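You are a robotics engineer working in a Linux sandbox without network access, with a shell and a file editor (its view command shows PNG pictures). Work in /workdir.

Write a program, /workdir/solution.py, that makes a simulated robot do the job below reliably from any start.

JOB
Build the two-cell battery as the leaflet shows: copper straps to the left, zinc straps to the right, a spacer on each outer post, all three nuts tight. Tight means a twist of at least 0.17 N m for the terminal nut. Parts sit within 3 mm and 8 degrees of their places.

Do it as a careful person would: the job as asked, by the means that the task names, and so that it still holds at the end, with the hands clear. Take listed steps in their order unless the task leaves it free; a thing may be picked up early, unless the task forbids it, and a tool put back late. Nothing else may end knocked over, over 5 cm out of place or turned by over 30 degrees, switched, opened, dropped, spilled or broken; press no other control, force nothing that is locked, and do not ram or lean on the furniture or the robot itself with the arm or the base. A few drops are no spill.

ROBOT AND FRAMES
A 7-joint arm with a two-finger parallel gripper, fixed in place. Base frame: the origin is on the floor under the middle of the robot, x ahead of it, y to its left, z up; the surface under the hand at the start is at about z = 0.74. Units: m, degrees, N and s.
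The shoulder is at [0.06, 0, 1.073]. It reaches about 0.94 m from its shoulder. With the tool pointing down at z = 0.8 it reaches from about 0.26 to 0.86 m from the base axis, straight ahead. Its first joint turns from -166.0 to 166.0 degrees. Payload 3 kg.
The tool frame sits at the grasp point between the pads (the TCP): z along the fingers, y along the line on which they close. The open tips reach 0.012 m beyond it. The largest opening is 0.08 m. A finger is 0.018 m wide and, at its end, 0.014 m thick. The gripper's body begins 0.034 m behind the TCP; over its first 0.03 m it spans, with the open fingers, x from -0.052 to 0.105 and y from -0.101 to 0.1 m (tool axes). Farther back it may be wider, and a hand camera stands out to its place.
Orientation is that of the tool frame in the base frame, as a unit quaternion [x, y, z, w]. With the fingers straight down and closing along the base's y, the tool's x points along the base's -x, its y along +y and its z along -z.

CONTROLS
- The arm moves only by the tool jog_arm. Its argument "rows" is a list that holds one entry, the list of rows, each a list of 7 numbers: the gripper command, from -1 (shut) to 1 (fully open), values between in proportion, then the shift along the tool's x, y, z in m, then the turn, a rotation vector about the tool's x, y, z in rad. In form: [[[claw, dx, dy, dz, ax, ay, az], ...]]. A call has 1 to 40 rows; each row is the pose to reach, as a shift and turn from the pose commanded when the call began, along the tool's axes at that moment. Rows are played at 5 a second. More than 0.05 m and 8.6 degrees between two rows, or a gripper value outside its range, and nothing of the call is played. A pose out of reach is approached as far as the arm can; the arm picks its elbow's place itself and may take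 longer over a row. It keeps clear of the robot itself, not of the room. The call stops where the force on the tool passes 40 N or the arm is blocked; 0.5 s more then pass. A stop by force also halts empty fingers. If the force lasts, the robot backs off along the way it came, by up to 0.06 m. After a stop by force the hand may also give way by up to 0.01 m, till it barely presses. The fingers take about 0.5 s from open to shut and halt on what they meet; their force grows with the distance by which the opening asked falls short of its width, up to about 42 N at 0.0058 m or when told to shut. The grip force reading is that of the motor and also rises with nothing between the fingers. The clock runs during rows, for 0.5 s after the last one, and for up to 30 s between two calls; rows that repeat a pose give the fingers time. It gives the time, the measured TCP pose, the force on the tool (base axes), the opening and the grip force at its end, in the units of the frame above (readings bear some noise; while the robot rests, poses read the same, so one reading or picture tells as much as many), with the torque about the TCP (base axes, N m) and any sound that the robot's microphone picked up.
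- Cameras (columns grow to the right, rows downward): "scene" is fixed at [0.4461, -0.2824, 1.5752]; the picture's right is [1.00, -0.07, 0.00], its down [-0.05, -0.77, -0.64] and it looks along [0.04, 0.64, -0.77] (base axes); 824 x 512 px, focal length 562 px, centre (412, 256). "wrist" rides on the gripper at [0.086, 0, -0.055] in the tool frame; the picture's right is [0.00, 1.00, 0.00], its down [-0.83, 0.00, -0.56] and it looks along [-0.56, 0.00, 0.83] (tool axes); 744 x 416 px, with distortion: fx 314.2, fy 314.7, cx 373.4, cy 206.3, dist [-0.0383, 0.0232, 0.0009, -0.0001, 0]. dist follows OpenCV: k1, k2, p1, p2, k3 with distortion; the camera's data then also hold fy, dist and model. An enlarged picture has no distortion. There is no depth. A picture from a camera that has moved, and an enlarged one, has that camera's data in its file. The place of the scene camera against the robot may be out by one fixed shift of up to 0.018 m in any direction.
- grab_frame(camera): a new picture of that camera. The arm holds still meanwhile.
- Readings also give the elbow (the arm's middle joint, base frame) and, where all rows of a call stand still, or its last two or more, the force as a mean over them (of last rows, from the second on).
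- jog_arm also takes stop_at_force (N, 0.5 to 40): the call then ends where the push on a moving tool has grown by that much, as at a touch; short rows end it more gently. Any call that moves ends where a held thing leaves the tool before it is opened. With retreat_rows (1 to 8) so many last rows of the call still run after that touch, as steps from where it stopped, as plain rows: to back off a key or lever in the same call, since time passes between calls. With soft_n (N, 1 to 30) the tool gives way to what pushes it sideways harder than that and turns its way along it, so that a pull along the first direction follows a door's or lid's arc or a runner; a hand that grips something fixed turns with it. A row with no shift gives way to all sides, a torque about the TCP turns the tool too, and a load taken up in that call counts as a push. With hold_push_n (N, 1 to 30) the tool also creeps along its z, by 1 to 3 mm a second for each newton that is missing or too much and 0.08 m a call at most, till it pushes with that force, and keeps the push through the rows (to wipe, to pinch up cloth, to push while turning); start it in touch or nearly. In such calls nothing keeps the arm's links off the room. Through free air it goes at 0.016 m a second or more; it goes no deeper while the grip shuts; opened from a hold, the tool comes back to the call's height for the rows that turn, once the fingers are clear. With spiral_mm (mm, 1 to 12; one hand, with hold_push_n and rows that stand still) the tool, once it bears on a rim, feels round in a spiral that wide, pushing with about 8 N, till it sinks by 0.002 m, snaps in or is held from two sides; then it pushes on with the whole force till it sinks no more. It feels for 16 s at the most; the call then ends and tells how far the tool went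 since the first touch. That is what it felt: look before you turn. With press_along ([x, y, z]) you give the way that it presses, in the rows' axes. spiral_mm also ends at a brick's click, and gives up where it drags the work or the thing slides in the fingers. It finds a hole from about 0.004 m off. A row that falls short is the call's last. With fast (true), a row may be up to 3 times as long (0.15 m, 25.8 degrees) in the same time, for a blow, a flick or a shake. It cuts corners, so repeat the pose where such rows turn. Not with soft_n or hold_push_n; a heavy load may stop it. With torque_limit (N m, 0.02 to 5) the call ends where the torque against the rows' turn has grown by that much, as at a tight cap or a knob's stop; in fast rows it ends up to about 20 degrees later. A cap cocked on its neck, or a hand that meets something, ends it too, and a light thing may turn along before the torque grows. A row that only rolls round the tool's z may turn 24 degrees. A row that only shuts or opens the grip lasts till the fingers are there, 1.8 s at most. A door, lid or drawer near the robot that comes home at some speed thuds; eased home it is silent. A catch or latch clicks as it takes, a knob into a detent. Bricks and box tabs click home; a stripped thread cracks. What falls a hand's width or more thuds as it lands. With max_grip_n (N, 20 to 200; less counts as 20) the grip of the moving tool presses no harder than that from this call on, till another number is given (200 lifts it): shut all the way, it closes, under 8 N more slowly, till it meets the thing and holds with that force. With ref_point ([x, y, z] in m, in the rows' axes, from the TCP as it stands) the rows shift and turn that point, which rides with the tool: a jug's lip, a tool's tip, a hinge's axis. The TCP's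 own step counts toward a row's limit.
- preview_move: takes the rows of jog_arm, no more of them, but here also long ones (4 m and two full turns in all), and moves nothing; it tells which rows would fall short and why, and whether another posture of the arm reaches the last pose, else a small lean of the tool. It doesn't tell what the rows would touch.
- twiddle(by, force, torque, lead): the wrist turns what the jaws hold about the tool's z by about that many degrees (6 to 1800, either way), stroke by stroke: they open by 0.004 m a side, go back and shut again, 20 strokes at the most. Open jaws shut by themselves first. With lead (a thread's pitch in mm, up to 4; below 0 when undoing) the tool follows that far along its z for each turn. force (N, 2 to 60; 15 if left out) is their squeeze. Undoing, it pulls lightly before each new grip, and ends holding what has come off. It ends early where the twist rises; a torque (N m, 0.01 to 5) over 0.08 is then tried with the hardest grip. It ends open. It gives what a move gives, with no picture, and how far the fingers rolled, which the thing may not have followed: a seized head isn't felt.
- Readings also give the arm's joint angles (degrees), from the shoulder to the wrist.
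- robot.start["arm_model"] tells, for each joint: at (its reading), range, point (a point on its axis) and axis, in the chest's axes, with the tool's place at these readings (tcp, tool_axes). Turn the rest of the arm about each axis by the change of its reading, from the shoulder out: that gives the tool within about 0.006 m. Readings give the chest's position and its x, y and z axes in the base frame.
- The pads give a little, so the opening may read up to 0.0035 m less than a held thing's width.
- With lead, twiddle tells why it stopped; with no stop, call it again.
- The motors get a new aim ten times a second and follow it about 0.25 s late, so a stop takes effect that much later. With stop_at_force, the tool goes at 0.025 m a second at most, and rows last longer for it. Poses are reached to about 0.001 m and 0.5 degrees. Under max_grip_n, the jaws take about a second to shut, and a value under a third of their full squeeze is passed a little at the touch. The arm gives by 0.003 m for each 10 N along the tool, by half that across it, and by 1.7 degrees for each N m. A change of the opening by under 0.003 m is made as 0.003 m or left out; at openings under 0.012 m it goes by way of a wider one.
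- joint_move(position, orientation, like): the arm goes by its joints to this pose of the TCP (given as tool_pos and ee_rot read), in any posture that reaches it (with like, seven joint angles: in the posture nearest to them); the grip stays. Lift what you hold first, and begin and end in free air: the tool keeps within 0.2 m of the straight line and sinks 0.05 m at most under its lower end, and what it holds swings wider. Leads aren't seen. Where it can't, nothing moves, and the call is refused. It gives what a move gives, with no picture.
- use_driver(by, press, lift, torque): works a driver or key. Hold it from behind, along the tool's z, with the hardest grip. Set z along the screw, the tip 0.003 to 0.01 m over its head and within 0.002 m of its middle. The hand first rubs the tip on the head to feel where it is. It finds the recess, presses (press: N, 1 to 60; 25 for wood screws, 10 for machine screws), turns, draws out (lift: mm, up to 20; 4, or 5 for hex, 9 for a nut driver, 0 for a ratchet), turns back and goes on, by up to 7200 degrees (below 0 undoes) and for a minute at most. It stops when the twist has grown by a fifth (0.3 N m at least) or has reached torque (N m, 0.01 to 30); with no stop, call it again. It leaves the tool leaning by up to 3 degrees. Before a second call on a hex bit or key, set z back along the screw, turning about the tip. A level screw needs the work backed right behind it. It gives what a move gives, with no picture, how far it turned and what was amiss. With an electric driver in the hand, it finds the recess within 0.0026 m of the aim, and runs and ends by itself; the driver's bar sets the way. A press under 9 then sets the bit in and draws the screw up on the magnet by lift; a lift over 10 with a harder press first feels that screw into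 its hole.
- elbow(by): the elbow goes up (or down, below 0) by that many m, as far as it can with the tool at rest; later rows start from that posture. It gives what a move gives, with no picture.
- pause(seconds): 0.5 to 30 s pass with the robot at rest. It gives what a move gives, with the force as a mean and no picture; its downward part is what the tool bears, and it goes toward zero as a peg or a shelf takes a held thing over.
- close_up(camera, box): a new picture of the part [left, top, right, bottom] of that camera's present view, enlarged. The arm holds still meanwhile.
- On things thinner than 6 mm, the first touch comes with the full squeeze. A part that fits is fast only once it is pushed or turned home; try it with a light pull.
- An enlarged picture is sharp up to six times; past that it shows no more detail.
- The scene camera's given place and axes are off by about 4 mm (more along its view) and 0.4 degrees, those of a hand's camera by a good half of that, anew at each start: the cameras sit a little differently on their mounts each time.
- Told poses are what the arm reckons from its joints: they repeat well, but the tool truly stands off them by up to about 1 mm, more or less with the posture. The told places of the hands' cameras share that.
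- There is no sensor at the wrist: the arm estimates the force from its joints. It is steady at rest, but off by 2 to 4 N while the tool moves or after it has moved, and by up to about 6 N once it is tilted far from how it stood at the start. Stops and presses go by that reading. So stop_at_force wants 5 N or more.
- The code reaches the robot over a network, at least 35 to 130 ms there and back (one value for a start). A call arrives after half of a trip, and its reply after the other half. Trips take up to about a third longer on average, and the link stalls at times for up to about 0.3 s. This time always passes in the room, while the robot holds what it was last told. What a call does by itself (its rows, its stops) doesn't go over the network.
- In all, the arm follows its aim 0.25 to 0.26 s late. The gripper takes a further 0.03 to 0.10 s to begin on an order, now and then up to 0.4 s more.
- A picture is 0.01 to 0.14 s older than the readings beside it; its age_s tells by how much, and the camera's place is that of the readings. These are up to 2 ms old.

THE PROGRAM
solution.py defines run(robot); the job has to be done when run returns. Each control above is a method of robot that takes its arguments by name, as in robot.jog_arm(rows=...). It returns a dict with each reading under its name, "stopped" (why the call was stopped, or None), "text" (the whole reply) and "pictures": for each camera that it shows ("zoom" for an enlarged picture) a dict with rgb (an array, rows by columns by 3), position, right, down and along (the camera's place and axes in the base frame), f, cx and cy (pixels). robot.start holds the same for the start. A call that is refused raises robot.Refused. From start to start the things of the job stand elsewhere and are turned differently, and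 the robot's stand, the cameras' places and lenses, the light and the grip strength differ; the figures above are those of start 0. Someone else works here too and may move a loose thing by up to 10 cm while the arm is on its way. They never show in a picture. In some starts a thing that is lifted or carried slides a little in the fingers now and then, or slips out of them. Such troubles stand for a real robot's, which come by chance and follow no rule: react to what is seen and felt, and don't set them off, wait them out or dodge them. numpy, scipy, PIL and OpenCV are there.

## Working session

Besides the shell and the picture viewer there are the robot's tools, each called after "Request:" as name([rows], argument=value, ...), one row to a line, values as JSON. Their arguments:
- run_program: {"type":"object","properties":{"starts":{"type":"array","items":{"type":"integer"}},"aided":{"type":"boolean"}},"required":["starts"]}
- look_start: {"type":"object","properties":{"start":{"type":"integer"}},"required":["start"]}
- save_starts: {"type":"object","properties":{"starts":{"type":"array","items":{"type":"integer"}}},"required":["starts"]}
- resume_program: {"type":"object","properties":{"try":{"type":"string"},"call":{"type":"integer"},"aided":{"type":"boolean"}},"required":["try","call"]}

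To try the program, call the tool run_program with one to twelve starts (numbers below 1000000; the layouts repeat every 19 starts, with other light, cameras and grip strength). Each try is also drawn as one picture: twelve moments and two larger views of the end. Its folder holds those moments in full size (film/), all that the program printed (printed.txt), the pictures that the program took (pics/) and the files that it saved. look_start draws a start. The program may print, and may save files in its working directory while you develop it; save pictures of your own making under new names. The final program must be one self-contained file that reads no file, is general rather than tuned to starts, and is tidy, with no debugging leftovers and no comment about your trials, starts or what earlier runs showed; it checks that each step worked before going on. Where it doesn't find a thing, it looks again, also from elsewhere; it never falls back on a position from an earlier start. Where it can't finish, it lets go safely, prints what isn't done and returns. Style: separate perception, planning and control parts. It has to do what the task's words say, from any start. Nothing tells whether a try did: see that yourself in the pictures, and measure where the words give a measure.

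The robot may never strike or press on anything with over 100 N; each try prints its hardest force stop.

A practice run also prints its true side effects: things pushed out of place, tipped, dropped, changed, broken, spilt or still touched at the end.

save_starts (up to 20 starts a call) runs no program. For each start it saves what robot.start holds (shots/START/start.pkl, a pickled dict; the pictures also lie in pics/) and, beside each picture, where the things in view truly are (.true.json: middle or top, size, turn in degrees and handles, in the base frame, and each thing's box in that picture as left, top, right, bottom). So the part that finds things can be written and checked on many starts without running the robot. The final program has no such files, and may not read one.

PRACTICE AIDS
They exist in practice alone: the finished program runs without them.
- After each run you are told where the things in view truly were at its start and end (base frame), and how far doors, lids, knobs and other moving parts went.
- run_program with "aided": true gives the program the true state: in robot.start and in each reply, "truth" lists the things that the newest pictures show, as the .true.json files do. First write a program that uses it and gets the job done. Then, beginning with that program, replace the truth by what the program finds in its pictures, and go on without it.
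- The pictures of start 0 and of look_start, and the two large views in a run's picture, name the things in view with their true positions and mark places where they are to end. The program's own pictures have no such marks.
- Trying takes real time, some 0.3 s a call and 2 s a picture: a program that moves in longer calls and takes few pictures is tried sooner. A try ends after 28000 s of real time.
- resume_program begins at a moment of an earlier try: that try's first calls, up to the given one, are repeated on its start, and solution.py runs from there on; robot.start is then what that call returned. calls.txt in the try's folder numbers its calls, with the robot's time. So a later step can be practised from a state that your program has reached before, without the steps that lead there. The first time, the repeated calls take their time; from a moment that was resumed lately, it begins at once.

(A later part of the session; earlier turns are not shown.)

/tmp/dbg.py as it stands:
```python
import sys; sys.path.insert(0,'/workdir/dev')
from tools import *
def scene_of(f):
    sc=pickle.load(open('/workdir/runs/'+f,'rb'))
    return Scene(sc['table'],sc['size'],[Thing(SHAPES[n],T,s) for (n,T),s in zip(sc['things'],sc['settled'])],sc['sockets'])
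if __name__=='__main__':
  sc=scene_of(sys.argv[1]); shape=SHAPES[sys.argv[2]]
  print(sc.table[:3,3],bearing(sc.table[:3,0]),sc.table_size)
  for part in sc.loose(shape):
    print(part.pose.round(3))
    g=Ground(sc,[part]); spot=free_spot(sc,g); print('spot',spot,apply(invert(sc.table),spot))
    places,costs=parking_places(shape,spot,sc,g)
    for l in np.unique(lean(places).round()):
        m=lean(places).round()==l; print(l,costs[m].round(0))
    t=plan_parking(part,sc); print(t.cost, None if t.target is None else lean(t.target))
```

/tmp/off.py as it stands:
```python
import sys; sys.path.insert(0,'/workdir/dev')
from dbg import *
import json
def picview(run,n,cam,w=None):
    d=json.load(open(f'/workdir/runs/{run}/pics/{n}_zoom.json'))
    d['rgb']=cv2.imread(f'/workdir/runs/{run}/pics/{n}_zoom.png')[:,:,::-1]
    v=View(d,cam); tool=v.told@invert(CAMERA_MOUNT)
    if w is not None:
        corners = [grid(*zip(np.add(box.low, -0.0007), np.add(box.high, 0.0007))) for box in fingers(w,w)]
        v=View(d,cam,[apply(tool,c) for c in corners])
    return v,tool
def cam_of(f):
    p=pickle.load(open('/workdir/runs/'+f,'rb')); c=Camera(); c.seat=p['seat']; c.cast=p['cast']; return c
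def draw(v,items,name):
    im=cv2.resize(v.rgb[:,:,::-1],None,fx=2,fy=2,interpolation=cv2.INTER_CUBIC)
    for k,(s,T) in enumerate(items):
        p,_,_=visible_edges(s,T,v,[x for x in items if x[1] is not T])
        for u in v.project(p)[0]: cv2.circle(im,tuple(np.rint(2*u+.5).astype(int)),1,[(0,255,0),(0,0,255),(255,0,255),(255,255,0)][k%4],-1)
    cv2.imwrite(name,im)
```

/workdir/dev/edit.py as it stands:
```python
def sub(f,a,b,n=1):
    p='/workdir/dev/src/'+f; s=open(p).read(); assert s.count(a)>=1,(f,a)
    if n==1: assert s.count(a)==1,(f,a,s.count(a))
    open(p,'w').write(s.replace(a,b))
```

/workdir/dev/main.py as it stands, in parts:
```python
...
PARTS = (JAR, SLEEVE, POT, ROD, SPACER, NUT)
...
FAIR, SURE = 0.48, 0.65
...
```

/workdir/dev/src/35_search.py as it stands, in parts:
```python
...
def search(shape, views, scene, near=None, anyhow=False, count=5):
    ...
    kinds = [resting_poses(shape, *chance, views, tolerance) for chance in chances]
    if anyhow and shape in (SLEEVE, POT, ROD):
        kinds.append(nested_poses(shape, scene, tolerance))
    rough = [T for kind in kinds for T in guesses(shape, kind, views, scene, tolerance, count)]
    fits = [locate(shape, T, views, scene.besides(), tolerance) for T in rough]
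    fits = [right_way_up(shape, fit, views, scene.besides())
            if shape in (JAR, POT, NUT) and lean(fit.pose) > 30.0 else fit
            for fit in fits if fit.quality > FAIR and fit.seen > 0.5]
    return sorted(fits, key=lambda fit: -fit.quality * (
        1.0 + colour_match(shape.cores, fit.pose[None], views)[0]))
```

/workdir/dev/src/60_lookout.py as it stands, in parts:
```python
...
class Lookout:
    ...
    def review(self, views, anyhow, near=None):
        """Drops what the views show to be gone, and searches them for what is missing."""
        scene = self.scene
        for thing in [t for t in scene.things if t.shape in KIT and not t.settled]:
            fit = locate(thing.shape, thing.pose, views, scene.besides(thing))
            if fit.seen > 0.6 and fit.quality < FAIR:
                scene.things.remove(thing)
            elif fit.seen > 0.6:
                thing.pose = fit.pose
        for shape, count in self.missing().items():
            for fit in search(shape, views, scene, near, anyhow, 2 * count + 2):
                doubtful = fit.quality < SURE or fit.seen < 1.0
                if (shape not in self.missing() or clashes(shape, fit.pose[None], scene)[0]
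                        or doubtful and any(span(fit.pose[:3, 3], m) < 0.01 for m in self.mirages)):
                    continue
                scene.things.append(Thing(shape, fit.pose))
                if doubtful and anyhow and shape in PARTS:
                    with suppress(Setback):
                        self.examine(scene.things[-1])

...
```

```bash
cd /workdir; grep -vE "^#[0-9]+ (jog|pau)" runs/034_start184/log.txt | grep -E "zinc|!!|look" | cut -c1-200 | sed -n '1,200p' | grep -vE "look v[0-9]+ f=31" | sed -n '1,100p' | grep -E "zinc|!!"; (python dev/bench.py 0 2 > /tmp/b2_0.txt 2>&1 &) ; python /tmp/f183.py; python /tmp/c17x.py
```

```text
  search zinc rod  
  search zinc rod anyhow q0.76 s1.9 [0.614 0.301 0.745] l0 TRUTH d=[-0.4 0.1 0.7] tilt 0 dyaw -0.1 | q0.75 s1.9 [0.614 0.301 0.745] l0 TRUTH d=[-0.4 0.1 0.7] tilt 0 dyaw -0.1 | q0.75 s0.6 [0.445 0.67 
== left zinc rod direct cost 0.2 depth 0.0180 off 0.0000 tilt 0/0 roll 123/83 r 0.63 at [0.614 0.301 0.745]  [real 689 cpu 119 s 412 MB]
  locate zinc rod q0.80 s0.85 moved [0.6 -1.0 -0.0] rot [ 0.1 -0.   0.3] lean 0.1 TRUTH d=[0.2 -0.8 0.7] tilt 0 dyaw 0.2
  locate_held zinc rod q0.82 s0.69 moved [-0.0 -0.3 0.5] rot [0.4 0.3 0.1] lean 0.6 TRUTH d=[-0.4 -0.3 0.9] tilt 0 dyaw 0.5
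  locate_held zinc rod q0.79 s0.64 moved [-0.5 0.4 -0.2] rot [-0.   0.4 -0. ] lean 0.3 TRUTH d=[-1.0 0.3 0.3] tilt 0 dyaw 0.1
  locate_held zinc rod q0.82 s0.64 moved [0.2 -0.1 -0.0] rot [ 0.1 -0.1  0.2] lean 0.6 TRUTH d=[-0.4 0.4 -0.1] tilt 1 dyaw -0.4
  locate_held zinc rod q0.82 s0.61 moved [0.3 0.1 -0.2] rot [ 0.1 -0.4  0. ] lean 0.7 TRUTH d=[-0.2 -0.0 -0.1] tilt 1 dyaw 0.1
  locate zinc rod q0.78 s0.73 moved [0.8 -0.9 0.5] rot [-0.1 -0.   0.1] lean 0.1 TRUTH d=[-1.1 -0.3 -0.0] tilt 1 dyaw 0.1
  SITS left zinc rod [1.3 -0.2 0.5] lean 0.1 yaw 0.1
  SITS left zinc rod [1.3 -0.2 0.5] lean 0.1 yaw 0.1
  locate zinc rod q0.33 s0.83 moved [2.6 5.1 1.0] rot [-4.8  2.4  1.2] lean 83.9 TRUTH d=[84.0 238.9 -43.6] tilt 1 dyaw 91.2
  search zinc rod anyhow q0.77 s0.8 [0.446 0.67  0.748] l88 TRUTH d=[88.4 233.6 -62.6] tilt 1 dyaw 85.9 | q0.75 s0.8 [0.515 0.591 0.751] l92 TRUTH d=[73.5 245.1 -64.5] tilt 1 dyaw 85.7 | q0.73 s0.7 [0
== right zinc rod PUSH [0.446 0.67  0.748] lean 88
  locate zinc rod q0.22 s1.07 moved [1.0 -1.4 -2.6] rot [ 0.2  4.1 -0. ] lean 88.5 TRUTH d=[87.7 232.2 -65.3] tilt 1 dyaw 90.0
  search zinc rod anyhow q0.51 s0.5 [0.471 0.641 0.745] l76 TRUTH d=[103.8 204.6 -38.7] tilt 1 dyaw 98.6
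  locate zinc rod q0.27 s0.92 moved [-0.5 -1.0 2.2] rot [-2.7  0.8  1.9] lean 73.6 TRUTH d=[102.8 203.6 -36.3] tilt 1 dyaw 100.5
  search zinc rod anyhow q0.70 s1.8 [0.639 0.347 0.745] l0 TRUTH d=[-0.5 -0.0 0.8] tilt 0 dyaw 0.1
== right zinc rod direct cost 0.3 depth 0.0180 off 0.0000 tilt 0/0 roll 121/94 r 0.67 at [0.639 0.347 0.745]  [real 939 cpu 213 s 412 MB]
  locate zinc rod q0.83 s0.85 moved [-0.5 -0.3 0.1] rot [-0.1  0.1  0.2] lean 0.1 TRUTH d=[-0.9 -0.3 0.8] tilt 0 dyaw 0.3
  locate_held zinc rod q0.80 s0.68 moved [0.3 -0.6 0.0] rot [0.3 0.7 0.1] lean 0.8 TRUTH d=[-0.8 0.3 0.2] tilt 0 dyaw 0.2
  locate_held zinc rod q0.79 s0.64 moved [-0.5 0.0 0.2] rot [-0.2  0.2 -0.1] lean 0.4 TRUTH d=[-0.3 -0.1 0.4] tilt 0 dyaw -0.1
  locate_held zinc rod q0.79 s0.64 moved [0.2 0.1 -0.1] rot [ 0.1 -0.1 -0. ] lean 0.3 TRUTH d=[-0.6 0.2 0.1] tilt 1 dyaw 0.4
  locate_held zinc rod q0.79 s0.62 moved [0.2 -0.2 0.0] rot [ 0.2 -0.2  0.1] lean 0.5 TRUTH d=[-0.4 -0.1 0.0] tilt 1 dyaw 0.4
  locate zinc rod q0.84 s0.74 moved [0.7 -0.2 0.4] rot [-0.1  0.1 -0.2] lean 0.1 TRUTH d=[-0.6 -0.3 -0.1] tilt 0 dyaw -0.2
  SITS right zinc rod [0.5 0.3 0.4] lean 0.1 yaw -0.2
  SITS right zinc rod [0.5 0.3 0.4] lean 0.1 yaw -0.2
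!! The battery is built and its three nuts are tight.
30.118870973587036
q0.67 s1.74 n1171 [0.674 0.355 0.745] lean 0 col 0.55 lug 0.79
q0.67 s1.74 n1172 [0.674 0.355 0.745] lean 0 col 0.54 lug 0.79
q0.64 s1.81 n1214 [0.712 0.391 0.745] lean 0 col 0.54 lug 0.79
q0.64 s1.81 n1214 [0.712 0.391 0.745] lean 0 col 0.54 lug 0.79
37.99119186401367
q0.75 s1.83 n1221 [0.614 0.301 0.745] lean 0 col 0.73 lug 0.88
q0.75 s1.83 n1221 [0.614 0.301 0.745] lean 0 col 0.73 lug 0.88
q0.75 s1.43 n949 [0.638 0.347 0.745] lean 0 col 0.62 lug 0.83
q0.75 s1.43 n949 [0.638 0.347 0.745] lean 0 col 0.62 lug 0.83
q0.65 s0.54 n366 [0.734 0.393 0.782] lean 29 col 0.58 lug 0.80
q0.65 s0.59 n396 [0.716 0.361 0.745] lean 0 col 0.66 lug 0.80
q0.65 s0.59 n396 [0.716 0.361 0.745] lean 0 col 0.66 lug 0.80
q0.52 s1.81 n1225 [0.64 0.31 0.74] lean 17 col 0.71 lug 0.88
q0.54 s1.11 n716 [0.673 0.33  0.745] lean 21 col 0.54 lug 0.57
q0.49 s0.81 n541 [0.683 0.374 0.745] lean 0 col 0.65 lug 0.82
q0.49 s1.28 n823 [0.686 0.353 0.749] lean 28 col 0.47 lug 0.56
q0.51 s0.72 n463 [0.691 0.361 0.744] lean 30 col 0.55 lug 0.76
174
   0.78 1.34 [0.4674 0.4072 0.7612] lean 1 yaw -31 [0.4889 0.3937 0.814 ] [False]
   0.78 1.34 [0.4672 0.4071 0.7611] lean 1 yaw -31 [0.4888 0.3936 0.8139] [False]
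   0.77 1.34 [0.466  0.4067 0.7611] lean 0 yaw -31 [0.4883 0.3935 0.8137] [False]
   0.49 1.36 [0.5035 0.3902 0.7472] lean 24 yaw -36 [0.5043 0.3869 0.8057] [False]
   0.49 1.06 [0.4641 0.4069 0.8666] lean 152 yaw 122 [0.4753 0.4229 0.8114] [False]
  19s
close 0.8441860707690886 0.5907692307692308 [0.4662 0.4063 0.761 ] 0.07568682059406963 -30.60881669433891
173 ('231', '233')
   0.59 0.77 [0.7322 0.3151 0.7463] lean 90 yaw -130 [0.7558 0.2616 0.7478] [False]
   0.59 0.76 [0.7319 0.3149 0.7473] lean 90 yaw -130 [0.7557 0.2614 0.7475] [False]
   0.55 0.58 [0.5849 0.2171 0.8339] lean 149 yaw 137 [0.5669 0.2061 0.7792] [False]
   0.5 0.61 [0.7319 0.3151 0.7474] lean 90 yaw 50 [0.7889 0.3014 0.7479] [False]
  16s
173 ('235', '237', '239', '242', '244', '246')
   0.64 1.5 [0.7311 0.3149 0.7443] lean 88 yaw -129 [0.7552 0.2616 0.7475] [False]
  31s
173 ('248', '250', '252', '255', '257', '259')
   0.55 1.35 [0.728  0.3119 0.7499] lean 92 yaw -129 [0.7523 0.2586 0.7506] [False]
   0.55 1.34 [0.7279 0.3118 0.7506] lean 92 yaw -129 [0.7522 0.2586 0.7509] [False]
   0.55 0.85 [0.8097 0.2455 0.7468] lean 87 yaw -129 [0.7526 0.2581 0.7501] [False]
  30s
173 ('262', '264', '266', '269', '271', '273')
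   0.52 0.75 [0.7311 0.3147 0.7472] lean 90 yaw -130 [0.7549 0.2612 0.7488] [False]
  26s
```

```bash
cd /workdir/dev; cat > /tmp/e2.py <<'EOF'
from edit import sub
sub('60_lookout.py','''                doubtful = fit.quality < SURE or fit.seen < 1.0
''','''                doubtful = fit.quality < SURE
''')
sub('60_lookout.py','''                if doubtful and anyhow and shape in PARTS:
''','''                if anyhow and shape in PARTS and (doubtful or fit.seen < 1.0):
''')
EOF
PYTHONPATH=. python /tmp/e2.py && python build.py; cd ..; python dev/bench.py 1 2 > /tmp/b2_1.txt 2>&1 & sleep 560; wc -l /tmp/b2_*.txt /tmp/b0.txt
```

```text
   66 /tmp/b2_0.txt
   55 /tmp/b2_1.txt
  124 /tmp/b0.txt
  245 total
```

```bash
sleep 120; cd /workdir; pgrep -f bench.py; cat /tmp/b2_0.txt /tmp/b2_1.txt | sort -n | grep -v " OK " | cut -c1-230; echo; echo BASE; sort -n /tmp/b0.txt | grep -v " OK " | cut -c1-230
```

```text
8 /020_start63 nut v086 2 lost 1 WRONG 5s [([-0.178, -1.0, 0.007], 180)] q0.52 s0.5 e1000 l80
9 /020_start63 nut v088 6 lost 1 none 6s [([-0.178, -1.0, 0.007], 180)] 
10 /020_start63 nut v095 6 lost 1 none 8s [([-0.178, -1.0, 0.007], 180)] 
36 /021_start65 zinc_rod v062 6 lost 1 none 26s [([0.825, 0.286, 0.756], 90)] 
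37 /021_start67 jar v011 2 lost 1 none 6s [([0.176, 0.472, 0.769], 90)] 
39 /021_start67 jar v023 2 lost 2 none 6s [([0.194, 0.469, 0.77], 90), ([0.459, 0.345, 0.781], 0)] 
42 /021_start72 jar v014 2 lost 1 none 7s [([13.492, -1.936, -59.983], 54)] 
43 /021_start72 jar v016 6 lost 1 none 21s [([13.492, -1.936, -59.983], 54)] 
55 029_start152 zinc_rod v039 2 lost 2 later 16s [([0.743, 0.119, 0.796], 4), ([0.802, 0.115, 0.767], 90)] q0.71 s0.9 e17 l89 | q0.67 s1.7 e2 l90 | q0.67 s1.7 e2 l90
56 029_start152 zinc_rod v046 2 lost 1 later 13s [([0.8, 0.12, 0.767], 90)] q0.67 s1.0 e16 l85 | q0.66 s0.9 e17 l89 | q0.64 s1.7 e2 l90
89 030_start153 copper_sleeve v020 2 lost 1 WRONG 10s [([0.883, 0.634, 0.019], 90)] q0.53 s0.7 e886 l9
90 030_start153 copper_sleeve v022 6 lost 1 none 25s [([0.883, 0.634, 0.019], 90)] 
91 030_start153 copper_sleeve v028 6 lost 1 none 21s [([0.883, 0.634, 0.019], 90)] 
111 030_start162 copper_sleeve v024 2 lost 1 WRONG 6s [([0.246, 0.703, 0.747], 90)] q0.68 s1.3 e10 l90 | q0.55 s1.7 e21 l90
133 034_start184 zinc_rod v061 2 lost 2 none 7s [([0.407, 0.397, 0.813], 1), ([0.662, 0.335, 0.797], 0)] 

BASE
8 /020_start63 nut v086 2 lost 1 WRONG 6s [([-0.178, -1.0, 0.007], 180)] q0.56 s0.5 e1000 l79
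9 /020_start63 nut v088 6 lost 1 WRONG 10s [([-0.178, -1.0, 0.007], 180)] q0.58 s0.7 e1000 l86 | q0.64 s1.0 e1000 l75 | q0.64 s1.0 e1000 l75
10 /020_start63 nut v095 6 lost 1 WRONG 9s [([-0.178, -1.0, 0.007], 180)] q0.58 s0.7 e1000 l163
36 /021_start65 zinc_rod v062 6 lost 1 none 17s [([0.825, 0.286, 0.756], 90)] 
37 /021_start67 jar v011 2 lost 1 none 8s [([0.176, 0.472, 0.769], 90)] 
39 /021_start67 jar v023 2 lost 2 none 7s [([0.194, 0.469, 0.77], 90), ([0.459, 0.345, 0.781], 0)] 
42 /021_start72 jar v014 2 lost 1 none 8s [([13.492, -1.936, -59.983], 54)] 
43 /021_start72 jar v016 6 lost 1 none 19s [([13.492, -1.936, -59.983], 54)] 
89 030_start153 copper_sleeve v020 2 lost 1 none 11s [([0.883, 0.634, 0.019], 90)] 
90 030_start153 copper_sleeve v022 6 lost 1 none 24s [([0.883, 0.634, 0.019], 90)] 
91 030_start153 copper_sleeve v028 6 lost 1 none 20s [([0.883, 0.634, 0.019], 90)] 
111 030_start162 copper_sleeve v024 2 lost 1 WRONG 7s [([0.246, 0.703, 0.747], 90)] q0.68 s1.3 e10 l90 | q0.55 s1.7 e21 l90
```

```bash
cd /workdir/dev; cat > /tmp/e3.py <<'EOF'
from edit import sub
sub('35_search.py','''    return sorted(fits, key=lambda fit: -fit.quality * (
''','''    return sorted(fits, key=lambda fit: -fit.quality * fit.seen ** 0.2 * (
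''')
EOF
PYTHONPATH=. python /tmp/e3.py && python build.py; cd ..; python dev/bench.py 0 1 55 56 111 | cut -c1-220; ls runs/033_start174 runs/032_start173 | grep -vE "^v0"; sed -n 185,235p runs/031_start173/calls.txt | cut -c1-160; cat /tmp/p173.py
```

```text
55 029_start152 zinc_rod v039 2 lost 2 OK 10s [([0.743, 0.119, 0.796], 4), ([0.802, 0.115, 0.767], 90)] q0.67 s1.7 e2 l90 | q0.67 s1.7 e2 l90 | q0.71 s0.9 e17 l89
56 029_start152 zinc_rod v046 2 lost 1 OK 9s [([0.8, 0.12, 0.767], 90)] q0.64 s1.7 e2 l90 | q0.67 s1.0 e16 l85 | q0.66 s0.9 e17 l89
111 030_start162 copper_sleeve v024 2 lost 1 WRONG 6s [([0.246, 0.703, 0.747], 90)] q0.68 s1.3 e10 l90 | q0.55 s1.7 e21 l90
runs/032_start173:
calls.txt
film
film.png
fits.pkl
log.txt
pics
printed.txt
scene.pkl
scene_101.pkl
scene_116.pkl
scene_132.pkl
scene_150.pkl
scene_167.pkl
scene_184.pkl
scene_202.pkl
scene_220.pkl
scene_231.pkl
scene_34.pkl
scene_51.pkl
scene_67.pkl
scene_84.pkl
solution.py

runs/033_start174:
calls.txt
film
film.png
pics
printed.txt
solution.py
185 446.4 s jog_arm
186 446.5 s close_up
187 450.4 s jog_arm
188 450.4 s close_up
189 451.7 s jog_arm
190 455.2 s jog_arm
191 456.2 s jog_arm
192 458.2 s jog_arm
193 459.1 s jog_arm
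194 461.7 s jog_arm
195 466.1 s jog_arm
196 467.7 s jog_arm
197 467.7 s close_up
198 471.5 s jog_arm
199 471.6 s close_up
200 479.6 s jog_arm
201 479.7 s close_up
202 482.5 s jog_arm
203 482.6 s close_up
204 485.4 s jog_arm
205 485.5 s close_up
206 488.1 s jog_arm
207 488.2 s close_up
208 491.0 s jog_arm
209 491.1 s close_up
210 493.9 s jog_arm
211 493.9 s close_up
212 507.5 s jog_arm
213 507.6 s close_up
214 510.4 s jog_arm
215 510.5 s close_up
216 513.6 s jog_arm
217 513.7 s close_up
218 516.5 s jog_arm
219 516.5 s close_up
220 519.4 s jog_arm
221 519.4 s close_up
222 522.2 s jog_arm
223 522.3 s close_up
224 535.8 s jog_arm
225 536.9 s jog_arm
226 536.9 s close_up
227 539.8 s jog_arm
228 539.8 s close_up
229 543.1 s jog_arm
230 543.2 s close_up
231 545.8 s jog_arm
232 545.8 s close_up
233 548.7 s jog_arm
234 548.7 s close_up
235 551.4 s jog_arm
import sys; sys.path.insert(0,'/tmp')
from off import *
import re
n=[l for l in open('/workdir/runs/032_start173/log.txt') if l.startswith('#') or l.startswith('== right zinc')]
k=[i for i,l in enumerate(n) if l.startswith('==')][0]; c=re.match(r'#(\d+)',n[k-1]).group(1)
sc=scene_of(f'032_start173/scene_{c}.pkl')
rod=sc.loose(ROD)[0]; sc.take(rod)
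part=Thing(ROD,pickle.load(open('/tmp/rod173.pkl','rb'))); sc.things.append(part)
base=sc.all(BASE)[0].pose; seat=[s for s in leaflet_steps() if s.name=='right zinc rod'][0]
print(part.pose.round(3)); B=sc.all(BLOCK)[0].pose; print('in block frame',(invert(B)@part.pose).round(3))
for it in range(4):
    t0=time.time(); t=plan_step(seat,base,sc) or plan_step(seat,base,sc,True); print("step",t and (t.jaws,t.cost,t.seat is seat,lean(t.target),180-lean(t.part.pose@t.grip)),time.time()-t0)
    if t: break
    p=plan_push(part,sc)
    if not p: print('no push'); break
    print('push',p[0][:3,3],p[1][:3,3]-p[0][:3,3],bearing(p[1][:3,3]-p[0][:3,3]),180-lean(p[0]),'local',apply(invert(part.pose),p[0][:3,3]))
    part.pose=shifted(part.pose,unit(p[1][:3,3]-p[0][:3,3])*PUSH)
```

```bash
cd /workdir; cat dev/src/45_grasps.py
```

```text
# ======================================================================================
# Planning: where the parts belong, and how to hold them
# ======================================================================================

@dataclass
class Seat:
    """A part's place in the base's frame.

    Post is the x of the stud that it goes over, early how far above its place it is let go,
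    and depth how far it goes down from where the stud or hole begins.
    """
    name: str
    shape: Shape
    pose: np.ndarray
    post: float = None
    early: float = 0.0
    depth: float = 0.0

    def __post_init__(self):
        if self.post is not None:
            lug = self.shape.lug
            self.depth = STUD_TOP - self.pose[2, 3] - self.early - (lug.low if lug else 0.0)


SOCKET = Seat("hole in the block", ROD, pose(), depth=BLOCK.body.high[2] - SOCKET_FLOOR)


def leaflet_steps():
    """The seats, in the leaflet's order. A nut's seat is the start of its thread."""
    cells = (("left", -POST_PITCH / 2), ("right", POST_PITCH / 2))
    posts = (("left", -POST_PITCH), ("middle", 0.0), ("right", POST_PITCH))
    floor, layer = BASE_TOP + JAR.body.floor, SPACER.body.high

    def in_cells(shape, z, strap=0, depth=0.0):
        facing = turn(UP, 90.0 - 90.0 * strap)
        return [Seat(f"{side} {shape.name}", shape, pose((x, 0.0, z), facing),
                     x + strap * STRAP_REACH if strap else None, depth=depth) for side, x in cells]

    def on_posts(shape, heights, early=0.0):
        return [Seat(f"{side} {shape.name}", shape, pose((x, 0.0, FLANGE_TOP + z)), x, early)
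                for (side, x), z in zip(posts, heights) if z is not None]

    return [*in_cells(JAR, BASE_TOP, depth=SEAT_TOP - BASE_TOP),
            *in_cells(SLEEVE, floor, strap=-1),
            *in_cells(POT, floor),
            *on_posts(SPACER, (layer, None, 0.0), early=0.004),
            *in_cells(ROD, floor + POT.body.floor, strap=1),
            *on_posts(NUT, [2 * layer + THREAD] * 3)]


FINGER_GAP = 0.005
TURNS = pose(rotation=turn(UP, np.arange(0.0, 360.0, 15.0)))
DETOUR_COST = 6.0
PUSH = 0.035


@dataclass
class Transfer:
    """Takes a part to a target pose, on a seat or not.

    Grip is the tool's pose on the part, and jaws are the openings that go with it.
    """
    part: Thing
    grip: np.ndarray = None
    jaws: tuple = None
    target: np.ndarray = None
    cost: float = np.inf
    seat: Seat = None


def openings(shape):
    """The jaws' opening on the part, and just clear of it."""
    return 2 * shape.body.radius, min(2 * (shape.body.radius + FINGER_GAP), WIDEST)


def body_grips(shape):
    """Ways to hold a part across its body."""
    body, tilts = shape.body, np.r_[10, 20, 30, 38, 42, 45, 52, 60, 90, 128, 135, 142, 160]
    pitch, depth, offset = grid(np.r_[0, tilts, -tilts, 180],
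                                np.array([3.5, 5.5, 8, 10.5, 13, 18, 26, 36, 48]) / 1000,
                                np.array([0, 3, -3, 6, -6, 8.5, -8.5]) / 1000).T
    sin, cos = np.abs(heading(90.0 - pitch)[:, :2].T)
    inset = depth - PAD_HALF * sin - (PAD_TIP - PAD_BACK) / 2 * cos
    z = np.where(np.abs(pitch) <= 90, body.high - inset, body.low + inset)
    tools = backed_off(pose(np.column_stack([offset, 0 * z, z]), hand_rotation(0.0, pitch)),
                       (PAD_TIP + PAD_BACK) / 2)
    line = apply(invert(tools), grid([-0.0012, 0.0012], [0.0], steps(body.low, body.high, 0.0005)))
    on_pad = (np.abs(line[..., 0]) < PAD_HALF) & (line[..., 2] > PAD_BACK) & (
        line[..., 2] < PAD_TIP - 0.001)
    height = body.high - body.low
    held = on_pad.reshape(len(tools), 2, -1).mean(axis=2).min(axis=1) * height / min(height, 0.017)
    cost = (6.0 * np.maximum(1.0 - held, 0.0) ** 2 + 80.0 * np.abs(offset) + 10.0 * depth
            + 0.4 * (pitch % 180 != 0))
    return [(cost[k], pose(), tools[k], openings(shape)) for k in np.flatnonzero(held > 0.35)]


def lug_grips(lug):
    """Ways to hold a part by the faces of its lug, for when its body is hard to get at."""
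    jaws = lug.high - lug.low, lug.high - lug.low + 2 * FINGER_GAP
    return [(DETOUR_COST + 200.0 * back, pose(lug.middle),
             backed_off(pose(rotation=turn(EY, 90.0) @ turn(UP, side)), back), jaws)
            for side in (90.0, -90.0) for back in (0.004, 0.009)]


@cache
def grips(shape):
    """Cost, centre, tool pose from there and jaws of the grips on a part, the best first."""
    return sorted(body_grips(shape) + (lug_grips(shape.lug) if shape.lug else []),
                  key=lambda grip: grip[0])


def fouls_hand(shape, tools, shut, wide):
    """Which of a stack of grips have some of the part in the way of the hand."""
    points = apply(invert(tools), shape.hull)
    in_way = np.zeros(points.shape[:2], bool)
    for box in HAND + fingers(shut + 0.0025, wide):
        beside = (points[..., :2] < np.subtract(box.low[:2], 0.001)) | (
            points[..., :2] > np.add(box.high[:2], 0.001))
        in_way |= ~beside.any(axis=2) & (points[..., 2] < box.high[2] + 0.0005)
    return in_way.any(axis=1)


def blindness(shape, tools):
    """The cost of a stack of grips from which the camera sees little of the part's lug."""
    marks = np.concatenate([shape.lug.ring(radius, z, 6)[0] for radius, z in (
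        (shape.lug.radius, shape.lug.high), (0.003, shape.lug.low - 0.012))])
    in_hand, eye = apply(invert(tools), marks), CAMERA_MOUNT[:3, 3]
    seen = apply(invert(CAMERA_MOUNT), in_hand)
    hidden = (np.abs(seen[..., :2]) > seen[..., 2:] * FIELD_OF_VIEW).any(axis=2)
    points = in_hand.reshape(-1, 3)
    for box in fingers(*[openings(shape)[0]] * 2):
        hidden |= box.blocks(points, unit(eye - points)).reshape(hidden.shape)
    share, askew = hidden.mean(axis=1), wrap(bearing(apply(tools, eye)))
    return np.where(share > 0.5, np.inf, 5.0 * share + (askew / 90) ** 2)


def hand_cost(tools, jaws, ground, cost):
    """Adds how tight it is to come to a stack of tool poses and to leave them."""
    above = backed_off(tools).reshape(-1, 4, 4)
    above[:, 2, 3] = np.maximum(above[:, 2, 3], CARRY_Z + 0.03)
    cost = np.where(strain(above).reshape(cost.shape) > 0.5, np.inf, cost)
    for distance, weight in ((0.0, 1.0), (0.02, 0.2), (BACK_OFF, 0.2)):
        open_ = np.isfinite(cost)
        if open_.any():
            back = backed_off(tools[open_], distance)
            cost[open_] += weight * crowding(back, ground, *jaws)
    return cost


def levelled(T):
    """The turn about a part's axis after which its y axis is level."""
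    return pose(rotation=turn(UP, bearing(T[2, :3]) if lean(T) > 5 else 0.0))


def plan_transfer(part, targets, ground, costs=0.0, threaded=False):
    """The best way to take a part to one of the targets, which may have costs of their own.

    A round part may end turned about its axis. A lug to be threaded has to be in sight.
    """
    shape, best = part.shape, Transfer(part)
    turns = levelled(part.pose) @ TURNS
    for flaw, centre, grip, jaws in grips(shape):
        if flaw >= best.cost:
            break
        holds = centre @ turns @ grip
        take = flaw + posture_cost(part.pose @ holds)
        holds, take = holds[take < best.cost], take[take < best.cost]
        if not len(holds):
            continue
        kinds = grip[None] if shape.round else holds
        ends = targets @ kinds[:, None]
        put = costs + posture_cost(ends.reshape(-1, 4, 4), steady=True).reshape(len(kinds), -1)
        take[take + put.min(axis=1) >= best.cost] = np.inf
        if np.isinf(take).all():
            continue
        take += np.where(fouls_hand(shape, kinds, *jaws), np.inf, 0.0)
        take += blindness(shape, holds) if threaded else 0.0
        take = hand_cost(part.pose @ holds, jaws, ground, take)
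        put[(take.min() if shape.round else take[:, None]) + put >= best.cost] = np.inf
        total = take[:, None] + hand_cost(ends, jaws, ground, put)
        k, j = np.unravel_index(total.argmin(), total.shape)
        if total[k, j] < best.cost:
            target = ends[0 if shape.round else k, j] @ invert(holds[k])
            best = Transfer(part, holds[k], jaws, target, total[k, j])
    return best


def openness(scene, ground):
    """Places on the table, and how much room each has, less what it lies out of easy reach."""
    depth, half = scene.table_size / [1, 2]
    spots = apply(scene.table, grid(steps(0.09, depth - 0.15, 0.02),
                                    steps(0.15 - half, half - 0.15, 0.02), [TABLE_Z]))
    radii = np.arange(0.0, 0.15, 0.01)
    around = (heading(np.arange(0.0, 360.0, 10.0))[:, None] * radii[:, None])
    heights = ground.height(spots[:, None, None] + around, level=2) - TABLE_Z
    room = np.where(heights > 0.002, radii + 0.5 * np.maximum(0.06 - heights, 0.0), 0.15)
    room = np.where((heights[..., :5] > 0.002).any(axis=(1, 2)), -1.0, room.min(axis=(1, 2)))
    return spots, room - np.maximum(np.abs(span(spots, SHOULDER) - 0.55) - 0.1, 0.0)


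def free_spots(scene, ground, count=4):
    """The most open places on the table, the best first."""
    (spots, worth), chosen = openness(scene, ground), []
    while len(chosen) < count:
        chosen.append(spots[worth.argmax()])
        worth[span(spots, chosen[-1]) < 0.08] = -np.inf
    return chosen


def resting_on(spot, shape, stances):
    """Poses of a part that is set down on a spot in some stances, turned any way."""
    hull = shape.hull @ np.swapaxes(stances, 1, 2)
    foot = np.column_stack([(stances @ shape.middle)[:, :2], hull[..., 2].min(axis=1)])
    return (pose(spot) @ TURNS @ pose(-foot, stances)[:, None]).reshape(-1, 4, 4)


def raising_cost(shape, places, ground):
    """How hard it would be to stand a part up from each of the places where it lies."""
    top, yaw = apply(places, shape.body.high * UP) + 0.012 * UP, bearing(places[:, :3, 2])
    tools = pose(top, hand_rotation(yaw, -45.0)), pose(top, hand_rotation(yaw + 180.0, 45.0))
    return np.min([hand_cost(T, openings(shape), ground, posture_cost(T)) for T in tools], axis=0)


def parking_places(shape, spot, scene, ground):
    """Poses in which a part can be left for later, and what that costs later on.

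    A rod stands safely only in a hole of its block. A part that is laid down a little askew
    settles by itself.
    """
    askew = grid([0.0, 15.0] if shape is NUT else [0.0],
                 [0.0, -25.0, 25.0, -50.0, 50.0] if shape.lug else [0.0])
    lying = resting_on(spot, shape, np.concatenate(
        [lying_stances(shape, 90.0 + tilt) @ turn(UP, roll) for tilt, roll in askew]))
    settling = np.repeat(np.abs(askew) @ [1 / 3, 1 / 8], len(lying) // len(askew))
    if shape is ROD:
        standing = (np.reshape(scene.free_sockets(), (-1, 1, 4, 4)) @ TURNS).reshape(-1, 4, 4)
        points = shape.hull[shape.hull[:, 2] > SOCKET.depth + 0.005]
    else:
        leans = [0.0, 12.0, -12.0] + [180.0] * shape.round
        standing, points = resting_on(spot, shape, turn(EY, leans)), shape.hull
    places = np.r_[standing, lying]
    costs = np.r_[np.minimum(lean(standing) / 3.0, 5 * DETOUR_COST),
                  2 * DETOUR_COST + settling + raising_cost(shape, lying, ground)]
    room = np.r_[ground.headroom(standing, points), ground.headroom(lying, shape.hull)][:, 2]
    return places, np.where(room < -0.001, np.inf, costs + DETOUR_COST)


def plan_parking(part, scene, ignored=()):
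    """The best way to set a part down in the open, unless it rests there like that already."""
    ground, for_hand = Ground(scene, [part]), Ground(scene, [part, *ignored])
    best, parked = Transfer(part), False
    for spot in free_spots(scene, ground):
        places, costs = parking_places(part.shape, spot, scene, ground)
        parked |= span(apply(part.pose, part.shape.middle), spot) < 0.03
        if parked:
            alike = places[:, :3, 2] @ part.pose[:3, 2] > 0.8
            costs[alike | (lean(places) > lean(part.pose) + 10.0)] = np.inf
        usable = costs < best.cost
        if usable.any():
            option = plan_transfer(part, places[usable], for_hand, costs[usable])
            best = min(best, option, key=lambda transfer: transfer.cost)
        if best.cost < 5 * DETOUR_COST:
            break
    return best


def plan_set_down(load, scene):
    """Where a part can be set down as the hand holds it now, with the least fall."""
    ground = Ground(scene)
    places, costs = parking_places(load.shape, free_spots(scene, ground)[0], scene, ground)
    tools = places @ invert(load.pose)
    tips = ground.headroom(tools, finger_points(*openings(load.shape), 0.005))
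    fall = np.maximum(-np.minimum(tips, body_room(tools, ground))[:, 1], 0.0)
    best = np.argmin(posture_cost(tools) + np.minimum(costs, 50.0) + 500.0 * fall)
    return shifted(places[best], fall[best] * UP)


def plan_part(part, seat, base, scene, ignored):
    """The best way to take a part to a seat, or to a place from where that is easier."""
    target, threaded = shifted(base @ seat.pose, seat.early * UP), part.shape.lug is not None
    direct = plan_transfer(part, target[None] if threaded else target @ TURNS,
                           Ground(scene, [part, *ignored]), threaded=threaded)
    direct.seat = seat
    if direct.cost < DETOUR_COST + 2.0:
        return direct
    return min(direct, plan_parking(part, scene, ignored), key=lambda transfer: transfer.cost)


def hinders(thing, transfer, scene):
    """Whether a thing is in the way of the hand or the part, at either end of a transfer."""
    ground, shape = Ground(replace(scene, things=[thing]), walls=0.0), transfer.part.shape
    ground.maps[ground.maps < TABLE_Z + 0.001] = 0.0
    places = np.array([transfer.part.pose, transfer.target])
    tight = hand_cost(places @ transfer.grip, transfer.jaws, ground, np.zeros(2))
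    return bool(np.isinf(tight).any() or (ground.headroom(places, shape.skin)[:, 1] < -0.003).any())


def plan_step(seat, base, scene, clearing=False):
    """The next transfer toward filling a seat, or None if there is none.

    A part that lies on the base goes first, and so does another that is in the way. With
    clearing, parts that only hinder the hand are put aside too, if that is easily done.
    """
    loose = [thing for shape in PARTS for thing in scene.loose(shape)]
    options = [plan_part(part, seat, base, scene, loose if clearing else [])
               for part in scene.loose(seat.shape)]
    options = [option for option in options if np.isfinite(option.cost)]
    for option in sorted(options, key=lambda o: (not on_base(o.part, base), o.cost)):
        for thing in loose:
            if thing is not option.part and hinders(thing, option, scene):
                aside = plan_parking(thing, scene)
                if aside.cost < (2 * DETOUR_COST if clearing else np.inf):
                    return aside
        if not clearing:
            return option
    return None


def hemmed_in(part, ways, scene, ground):
    """For each way to push a part: how much is in its path, and how far from the open it ends.

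    No push may take it toward the table's near edge, or out to the end of the arm's reach.
    """
    hull = apply(part.pose, part.shape.hull)
    paths = hull + ways[:, None, None] * steps(0.2 * PUSH, 1.4 * PUSH, 0.01)[:, None, None]
    blocked = ground.maps[ground.cells(paths)] > hull[:, 2].min() + 0.003
    end = hull.mean(axis=0) + 2 * PUSH * ways
    on_table = apply(invert(scene.table), end)[:, 0] > 0.04
    in_reach = span(end, SHOULDER) < max(span(hull.mean(axis=0), SHOULDER) + 0.015, 0.75)
    spots, worth = openness(scene, ground)
    cost = (blocked.mean(axis=(1, 2)) @ [40.0, 20.0, 10.0, 10.0, 10.0]
            + 25.0 * (span(end[:, None], spots) - 2.0 * worth).min(axis=1))
    return np.where(on_table & in_reach, cost, np.inf)


def plan_push(part, scene):
    """The two poses between which the shut fingertips push a part toward the open, or None."""
    ground, body = Ground(scene, [part]), apply(part.pose, part.shape.body.hull(0.003))
    middle, angles = apply(part.pose, part.shape.middle), np.arange(0.0, 360.0, 15.0)
    k, gap, side, pitch = grid(np.arange(len(angles)), steps(-0.008, 0.016, 0.004),
                               [0.0, 90.0, 180.0, 270.0], [0.0, 25.0, 45.0]).T
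    angle = angles[k.astype(int)]
    behind = ((middle - body) @ heading(angle).T).max(axis=0) + PAD_HALF
    start, halfway, end = (
        backed_off(pose(middle + heading(angle) * (along - behind)[:, None],
                        hand_rotation(angle + side, pitch)), PAD_TIP)
        for along in (-gap, PUSH / 2, PUSH))
    lift = np.zeros(len(start))
    for tools, below in ((start, Ground(scene)), (halfway, ground), (end, ground)):
        lift = np.max([lift, 0.001 - below.headroom(tools, finger_points(0.0, 0.0, 0.005))[:, 0],
                       0.004 - body_room(tools, below)[:, 1]], axis=0)
    start, end = (shifted(tools, np.outer(lift, UP)) for tools in (start, end))
    share = lift / (body[:, 2].max() - middle[2])
    cost = (hemmed_in(part, heading(angles), scene, ground)[k.astype(int)] + 3.0 * share
            + posture_cost(start) + posture_cost(end) - 20.0 * gap)
    best = np.argmin(np.where(share < 0.72, cost, np.inf))
    return (start[best], end[best]) if share[best] < 0.72 and np.isfinite(cost[best]) else None


def plan_sounding(jar, scene):
    """The tool's pose that has the shut fingertips just inside a standing jar."""
    mouth = apply(jar.pose, JAR.body.high * UP)
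    tools = pose(mouth + (PAD_TIP - 0.006) * UP, hand_rotation(0.0)) @ TURNS
    return tools[np.argmin(posture_cost(tools) + crowding(tools, Ground(scene, [jar]), 0.0, 0.0))]


def plan_twiddle(foot):
    """The upright grip on a nut on its stud, with the wrist wound back for long strokes."""
    return pose(foot + (NUT.body.high + PAD_TIP - 0.009) * UP,
                hand_rotation(azimuth(foot) + ROLL_MIDDLE + ROLL_RANGE / 2))


def on_base(part, base):
    return bool((BASE.body.distance(apply(invert(base) @ part.pose, part.shape.hull) * [1, 1, 0])
                 < 0.001).any())


def sits(part, seat, base):
    """Whether a part is on its seat, well within what the job allows."""
    if part.shape is not seat.shape:
        return False
    off = invert(base @ seat.pose) @ part.pose
    play = part.shape.lug is None and seat.post is not None
    aside = span(apply(off, [np.zeros(3), 2 * part.shape.middle]), 0.0).max()
    low = -THREAD if part.shape is NUT else 0.0
    yaw = bearing(off[:3, 0]) if part.shape.lug else 0.0
    return bool(aside < (0.003 if play else 0.0023) and low - 0.003 < off[2, 3] < 0.003
                and lean(off) < 6.0 and abs(yaw) < 5.0)
```

```bash
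cd /workdir; cat dev/src/50_arm.py; cat dev/src/10_geometry.py | head -30
```

```text
# ======================================================================================
# Control: the arm and its camera
# ======================================================================================

TOUCH, GRIP, WRENCH_GRIP, FIRM_GRIP = 8.0, 22.0, 32.0, 60.0
OUT_OF_REACH = "the pose is out of reach"


class Setback(Exception):
    """A step went wrong in a way that a new look and another try may mend."""


class Stuck(Exception):
    """The job cannot go on."""


def paced(leg, stride):
    """Poses along a leg, a row apart, that start and end gently."""
    distance, angle = separation(leg[:-1], leg[1:])
    effort = np.r_[0.0, np.cumsum(np.maximum(distance / stride, angle / 7.0) + 1e-9)]
    if effort[-1] < 0.002:
        return leg[:0]
    count = int(np.ceil(effort[-1]))
    pace = np.ones(1) if effort[-1] < 0.3 else np.r_[0.3, 0.7, np.ones(count - 1), 0.7, 0.3]
    marks = np.minimum(np.cumsum(pace) / pace.sum(), 1.0) * effort[-1]
    place = np.column_stack([np.interp(marks, effort, leg[:, k, 3]) for k in range(3)])
    return pose(place, Slerp(effort, Rotation.from_matrix(leg[:, :3, :3]))(marks).as_matrix())


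class Arm:
    """Moves the tool through poses in the base frame, and takes pictures.

    Tool is the measured pose and load the held part, in the tool's frame. Aim stands for the
    commanded pose; it is drawn toward the measured one, so that errors do not add up.
    """

    def __init__(self, robot):
        self.robot = robot
        self.camera = Camera()
        self.leans = False
        self.note(robot.start)
        self.aim = self.tool
        self.opening = WIDEST
        self.load = None
        lens = robot.start["pictures"]["wrist"]
        self.lens = lens["f"], np.array([lens["cx"], lens["cy"]])
        self.picture_size = np.array(lens["rgb"].shape[1::-1])

    def note(self, reply):
        self.tool = pose(reply["tool_pos"], Rotation.from_quat(reply["ee_rot"]).as_matrix())
        self.width = reply["width"]
        self.wrist = reply["joint angles"][-1]
        self.squeeze = reply["grip_force"]
        leant, self.leans = self.leans, "leant on" in reply["text"]
        return reply["stopped"] or ("the arm touched something" if self.leans > leant else "")

    def rows(self, poses):
        relative = invert(self.aim) @ poses
        claw = np.full(len(poses), np.clip(2.0 * self.opening / WIDEST - 1.0, -1.0, 1.0))
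        turns = Rotation.from_matrix(relative[:, :3, :3]).as_rotvec()
        return [np.column_stack([claw, relative[:, :3, 3], turns]).tolist()]

    def holding(self, place, lift=0.0):
        """The tool's pose that has the load at a place, or that much above it."""
        return shifted(place, lift * UP) @ invert(self.load.pose)

    def has_lowered(self, place):
        return self.tool[2, 3] - self.holding(place)[2, 3] < 0.0025

    def play(self, poses, **options):
        """Plays poses as rows. Gives the reason if the arm stopped on the way."""
        while len(poses):
            count = np.argmax(np.r_[separation(self.aim, poses[:40])[1] > 120.0, True])
            batch, poses, width = poses[:count], poses[count:], self.width
            stopped = self.note(self.robot.jog_arm(rows=self.rows(batch), **options))
            distance, angle = separation(self.tool, batch[-1])
            astray = distance > 0.002 or angle > 1.5
            self.aim = self.tool if stopped or astray else midway(batch[-1], self.tool)
            if self.load and ("left the tool" in stopped or self.width < 0.001):
                self.load = None
                raise Setback("the part slipped out of the fingers")
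            if self.load and abs(self.width - width) > 0.003:
                raise Setback("the part has turned in the fingers")
            if stopped or distance > 0.01 or angle > 5.0:
                return stopped or OUT_OF_REACH
        return None

    def move(self, goal, stride=0.03, **options):
        return self.play(paced(np.array([self.aim, goal]), stride), **options)

    def feel(self, goal):
        """Moves slowly, and stops at a touch."""
        return self.move(goal, stride=0.005, stop_at_force=TOUCH)

    def creep(self, goal):
        """Moves so slowly that a touch stays light."""
        return self.move(goal, stride=0.001, stop_at_force=TOUCH)

    def hover(self, goal):
        """Trims the pose till the tool is at the goal as nearly as it can be."""
        for _ in range(2):
            distance, angle = separation(self.tool, goal)
            if distance + 0.0005 * angle > 0.0006:
                self.play(np.r_[paced(np.array([self.aim, goal]), 0.01), goal[None]])

    def grope(self):
        """Presses the load down lightly, and feels round for the way in."""
        self.play(np.array([self.aim] * 10), hold_push_n=5.0, spiral_mm=3.0,
                  press_along=(-UP @ self.aim[:3, :3]).tolist())
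        self.aim = self.tool

    def follow(self, legs):
        if not legs:
            return OUT_OF_REACH
        up, across, down = legs
        return self.play(np.r_[paced(up, 0.02), paced(across, 0.035), paced(down, 0.025)])

    def swing(self, goal):
        """Goes straight to a pose high up, and rolls the wrist the way that it can go."""
        shares = np.linspace(0.0, 1.0, 20)
        self.play(paced(blend(self.aim, goal, shares, shares), 0.04))

    def unwind(self):
        """Rises and goes back to the first posture, which frees a wrist that has rolled over.

        Till then, such a wrist can only rise with the tool in line with the forearm.
        """
        start = self.robot.start
        if self.move(at_height(self.aim, max(self.aim[2, 3], SHOULDER[2] + 0.05))):
            ahead, yaw = azimuth(self.aim[:3, 3]), swing_and_yaw(self.aim)[1]
            self.swing(pose(SHOULDER + 0.55 * heading(ahead) + 0.05 * UP,
                            turn(heading(ahead - 90.0), 55.0) @ hand_rotation(yaw)))
        if self.tool[2, 3] > CARRY_Z + 0.15:
            with suppress(self.robot.Refused):
                self.note(self.robot.joint_move(
                    position=start["tool_pos"], orientation=start["ee_rot"],
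                    like=start["joint angles"]))
                self.aim = self.tool

    def open(self, opening):
        self.opening, self.load = opening, None
        self.play(self.aim[None])

    def shut(self, force):
        self.opening = 0.0
        self.play(self.aim[None], max_grip_n=force)

    def twiddle(self, angle, torque):
        """Runs a nut along its thread. Tells whether the twist rose to the torque."""
        lead = float(1000 * np.sign(angle) * THREAD_LEAD)
        stopped = self.note(self.robot.twiddle(by=angle, force=15.0, torque=torque, lead=lead))
        self.aim = self.tool
        self.open(openings(NUT)[1])
        return "twist" in stopped

    def wrench(self):
        """Turns a nut on with a hard grip, till the fingers slide round it.

        A weaker hand slides sooner and gains less with each stroke, so it takes more of them.
        """
        rolls = self.aim @ pose(rotation=turn(UP, steps(0.0, 200.0, 8.0)))
        for done in itertools.count(1):
            self.shut(WRENCH_GRIP)
            strokes = 5 if self.squeeze > WRENCH_GRIP - 2.0 else 12
            stopped = self.play(rolls)
            self.open(openings(NUT)[1])
            if stopped or self.play(rolls[::-1]):
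                raise Setback("the hand met something while it turned the nut")
            if done >= strokes:
                return

    def wind_to(self, wrist):
        """Rolls the tool till the last joint has that angle."""
        rolls = pose(rotation=turn(UP, np.linspace(0.0, wrist - self.wrist, 9)))
        self.play(paced(self.aim @ rolls, 0.01))

    def look(self, points=None):
        """A picture that is enlarged to hold the given points, or else the whole view."""
        low, high = np.zeros(2), self.picture_size
        if points is not None:
            local = apply(invert(self.tool @ CAMERA_MOUNT), points)
            uv = local[:, :2] / np.maximum(local[:, 2:], 0.01) * self.lens[0] + self.lens[1]
            uv = np.clip(uv, 0, self.picture_size)
            size = np.clip(np.ptp(uv, axis=0) + 40, self.picture_size / 6, self.picture_size)
            low = np.clip((uv.min(axis=0) + uv.max(axis=0) - size) / 2, 0, high - size)
            high = low + size
        reply = self.robot.close_up(camera="wrist", box=[float(v) for v in (*low, *high)])
        corners = [grid(*zip(np.add(box.low, -0.0007), np.add(box.high, 0.0007)))
                   for box in fingers(self.width, self.width)]
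        return View(reply["pictures"]["zoom"], self.camera, [apply(self.tool, c) for c in corners])


"""Builds the two-cell battery: jars, copper sleeves, pots, spacers, zinc rods, nuts.

Every thing is described by a few tubes and boxes. Perception matches the edges of
these shapes to pictures of the wrist camera, planning picks grasps and regrasps that
keep the hand clear of them, and control carries the moves out and checks each step.
Lengths are in metres, angles in degrees, poses are 4 x 4 matrices.
"""
import copy
import itertools
from contextlib import contextmanager, suppress
from dataclasses import dataclass, field, replace
from functools import cache, cached_property

import cv2
import numpy as np
from scipy.optimize import least_squares
from scipy.spatial.transform import Rotation, Slerp

# ======================================================================================
# Geometry
# ======================================================================================

EX, EY, UP = np.eye(3)


def unit(v):
    return v / np.maximum(np.linalg.norm(v, axis=-1, keepdims=True), 1e-12)


def heading(angle):
```

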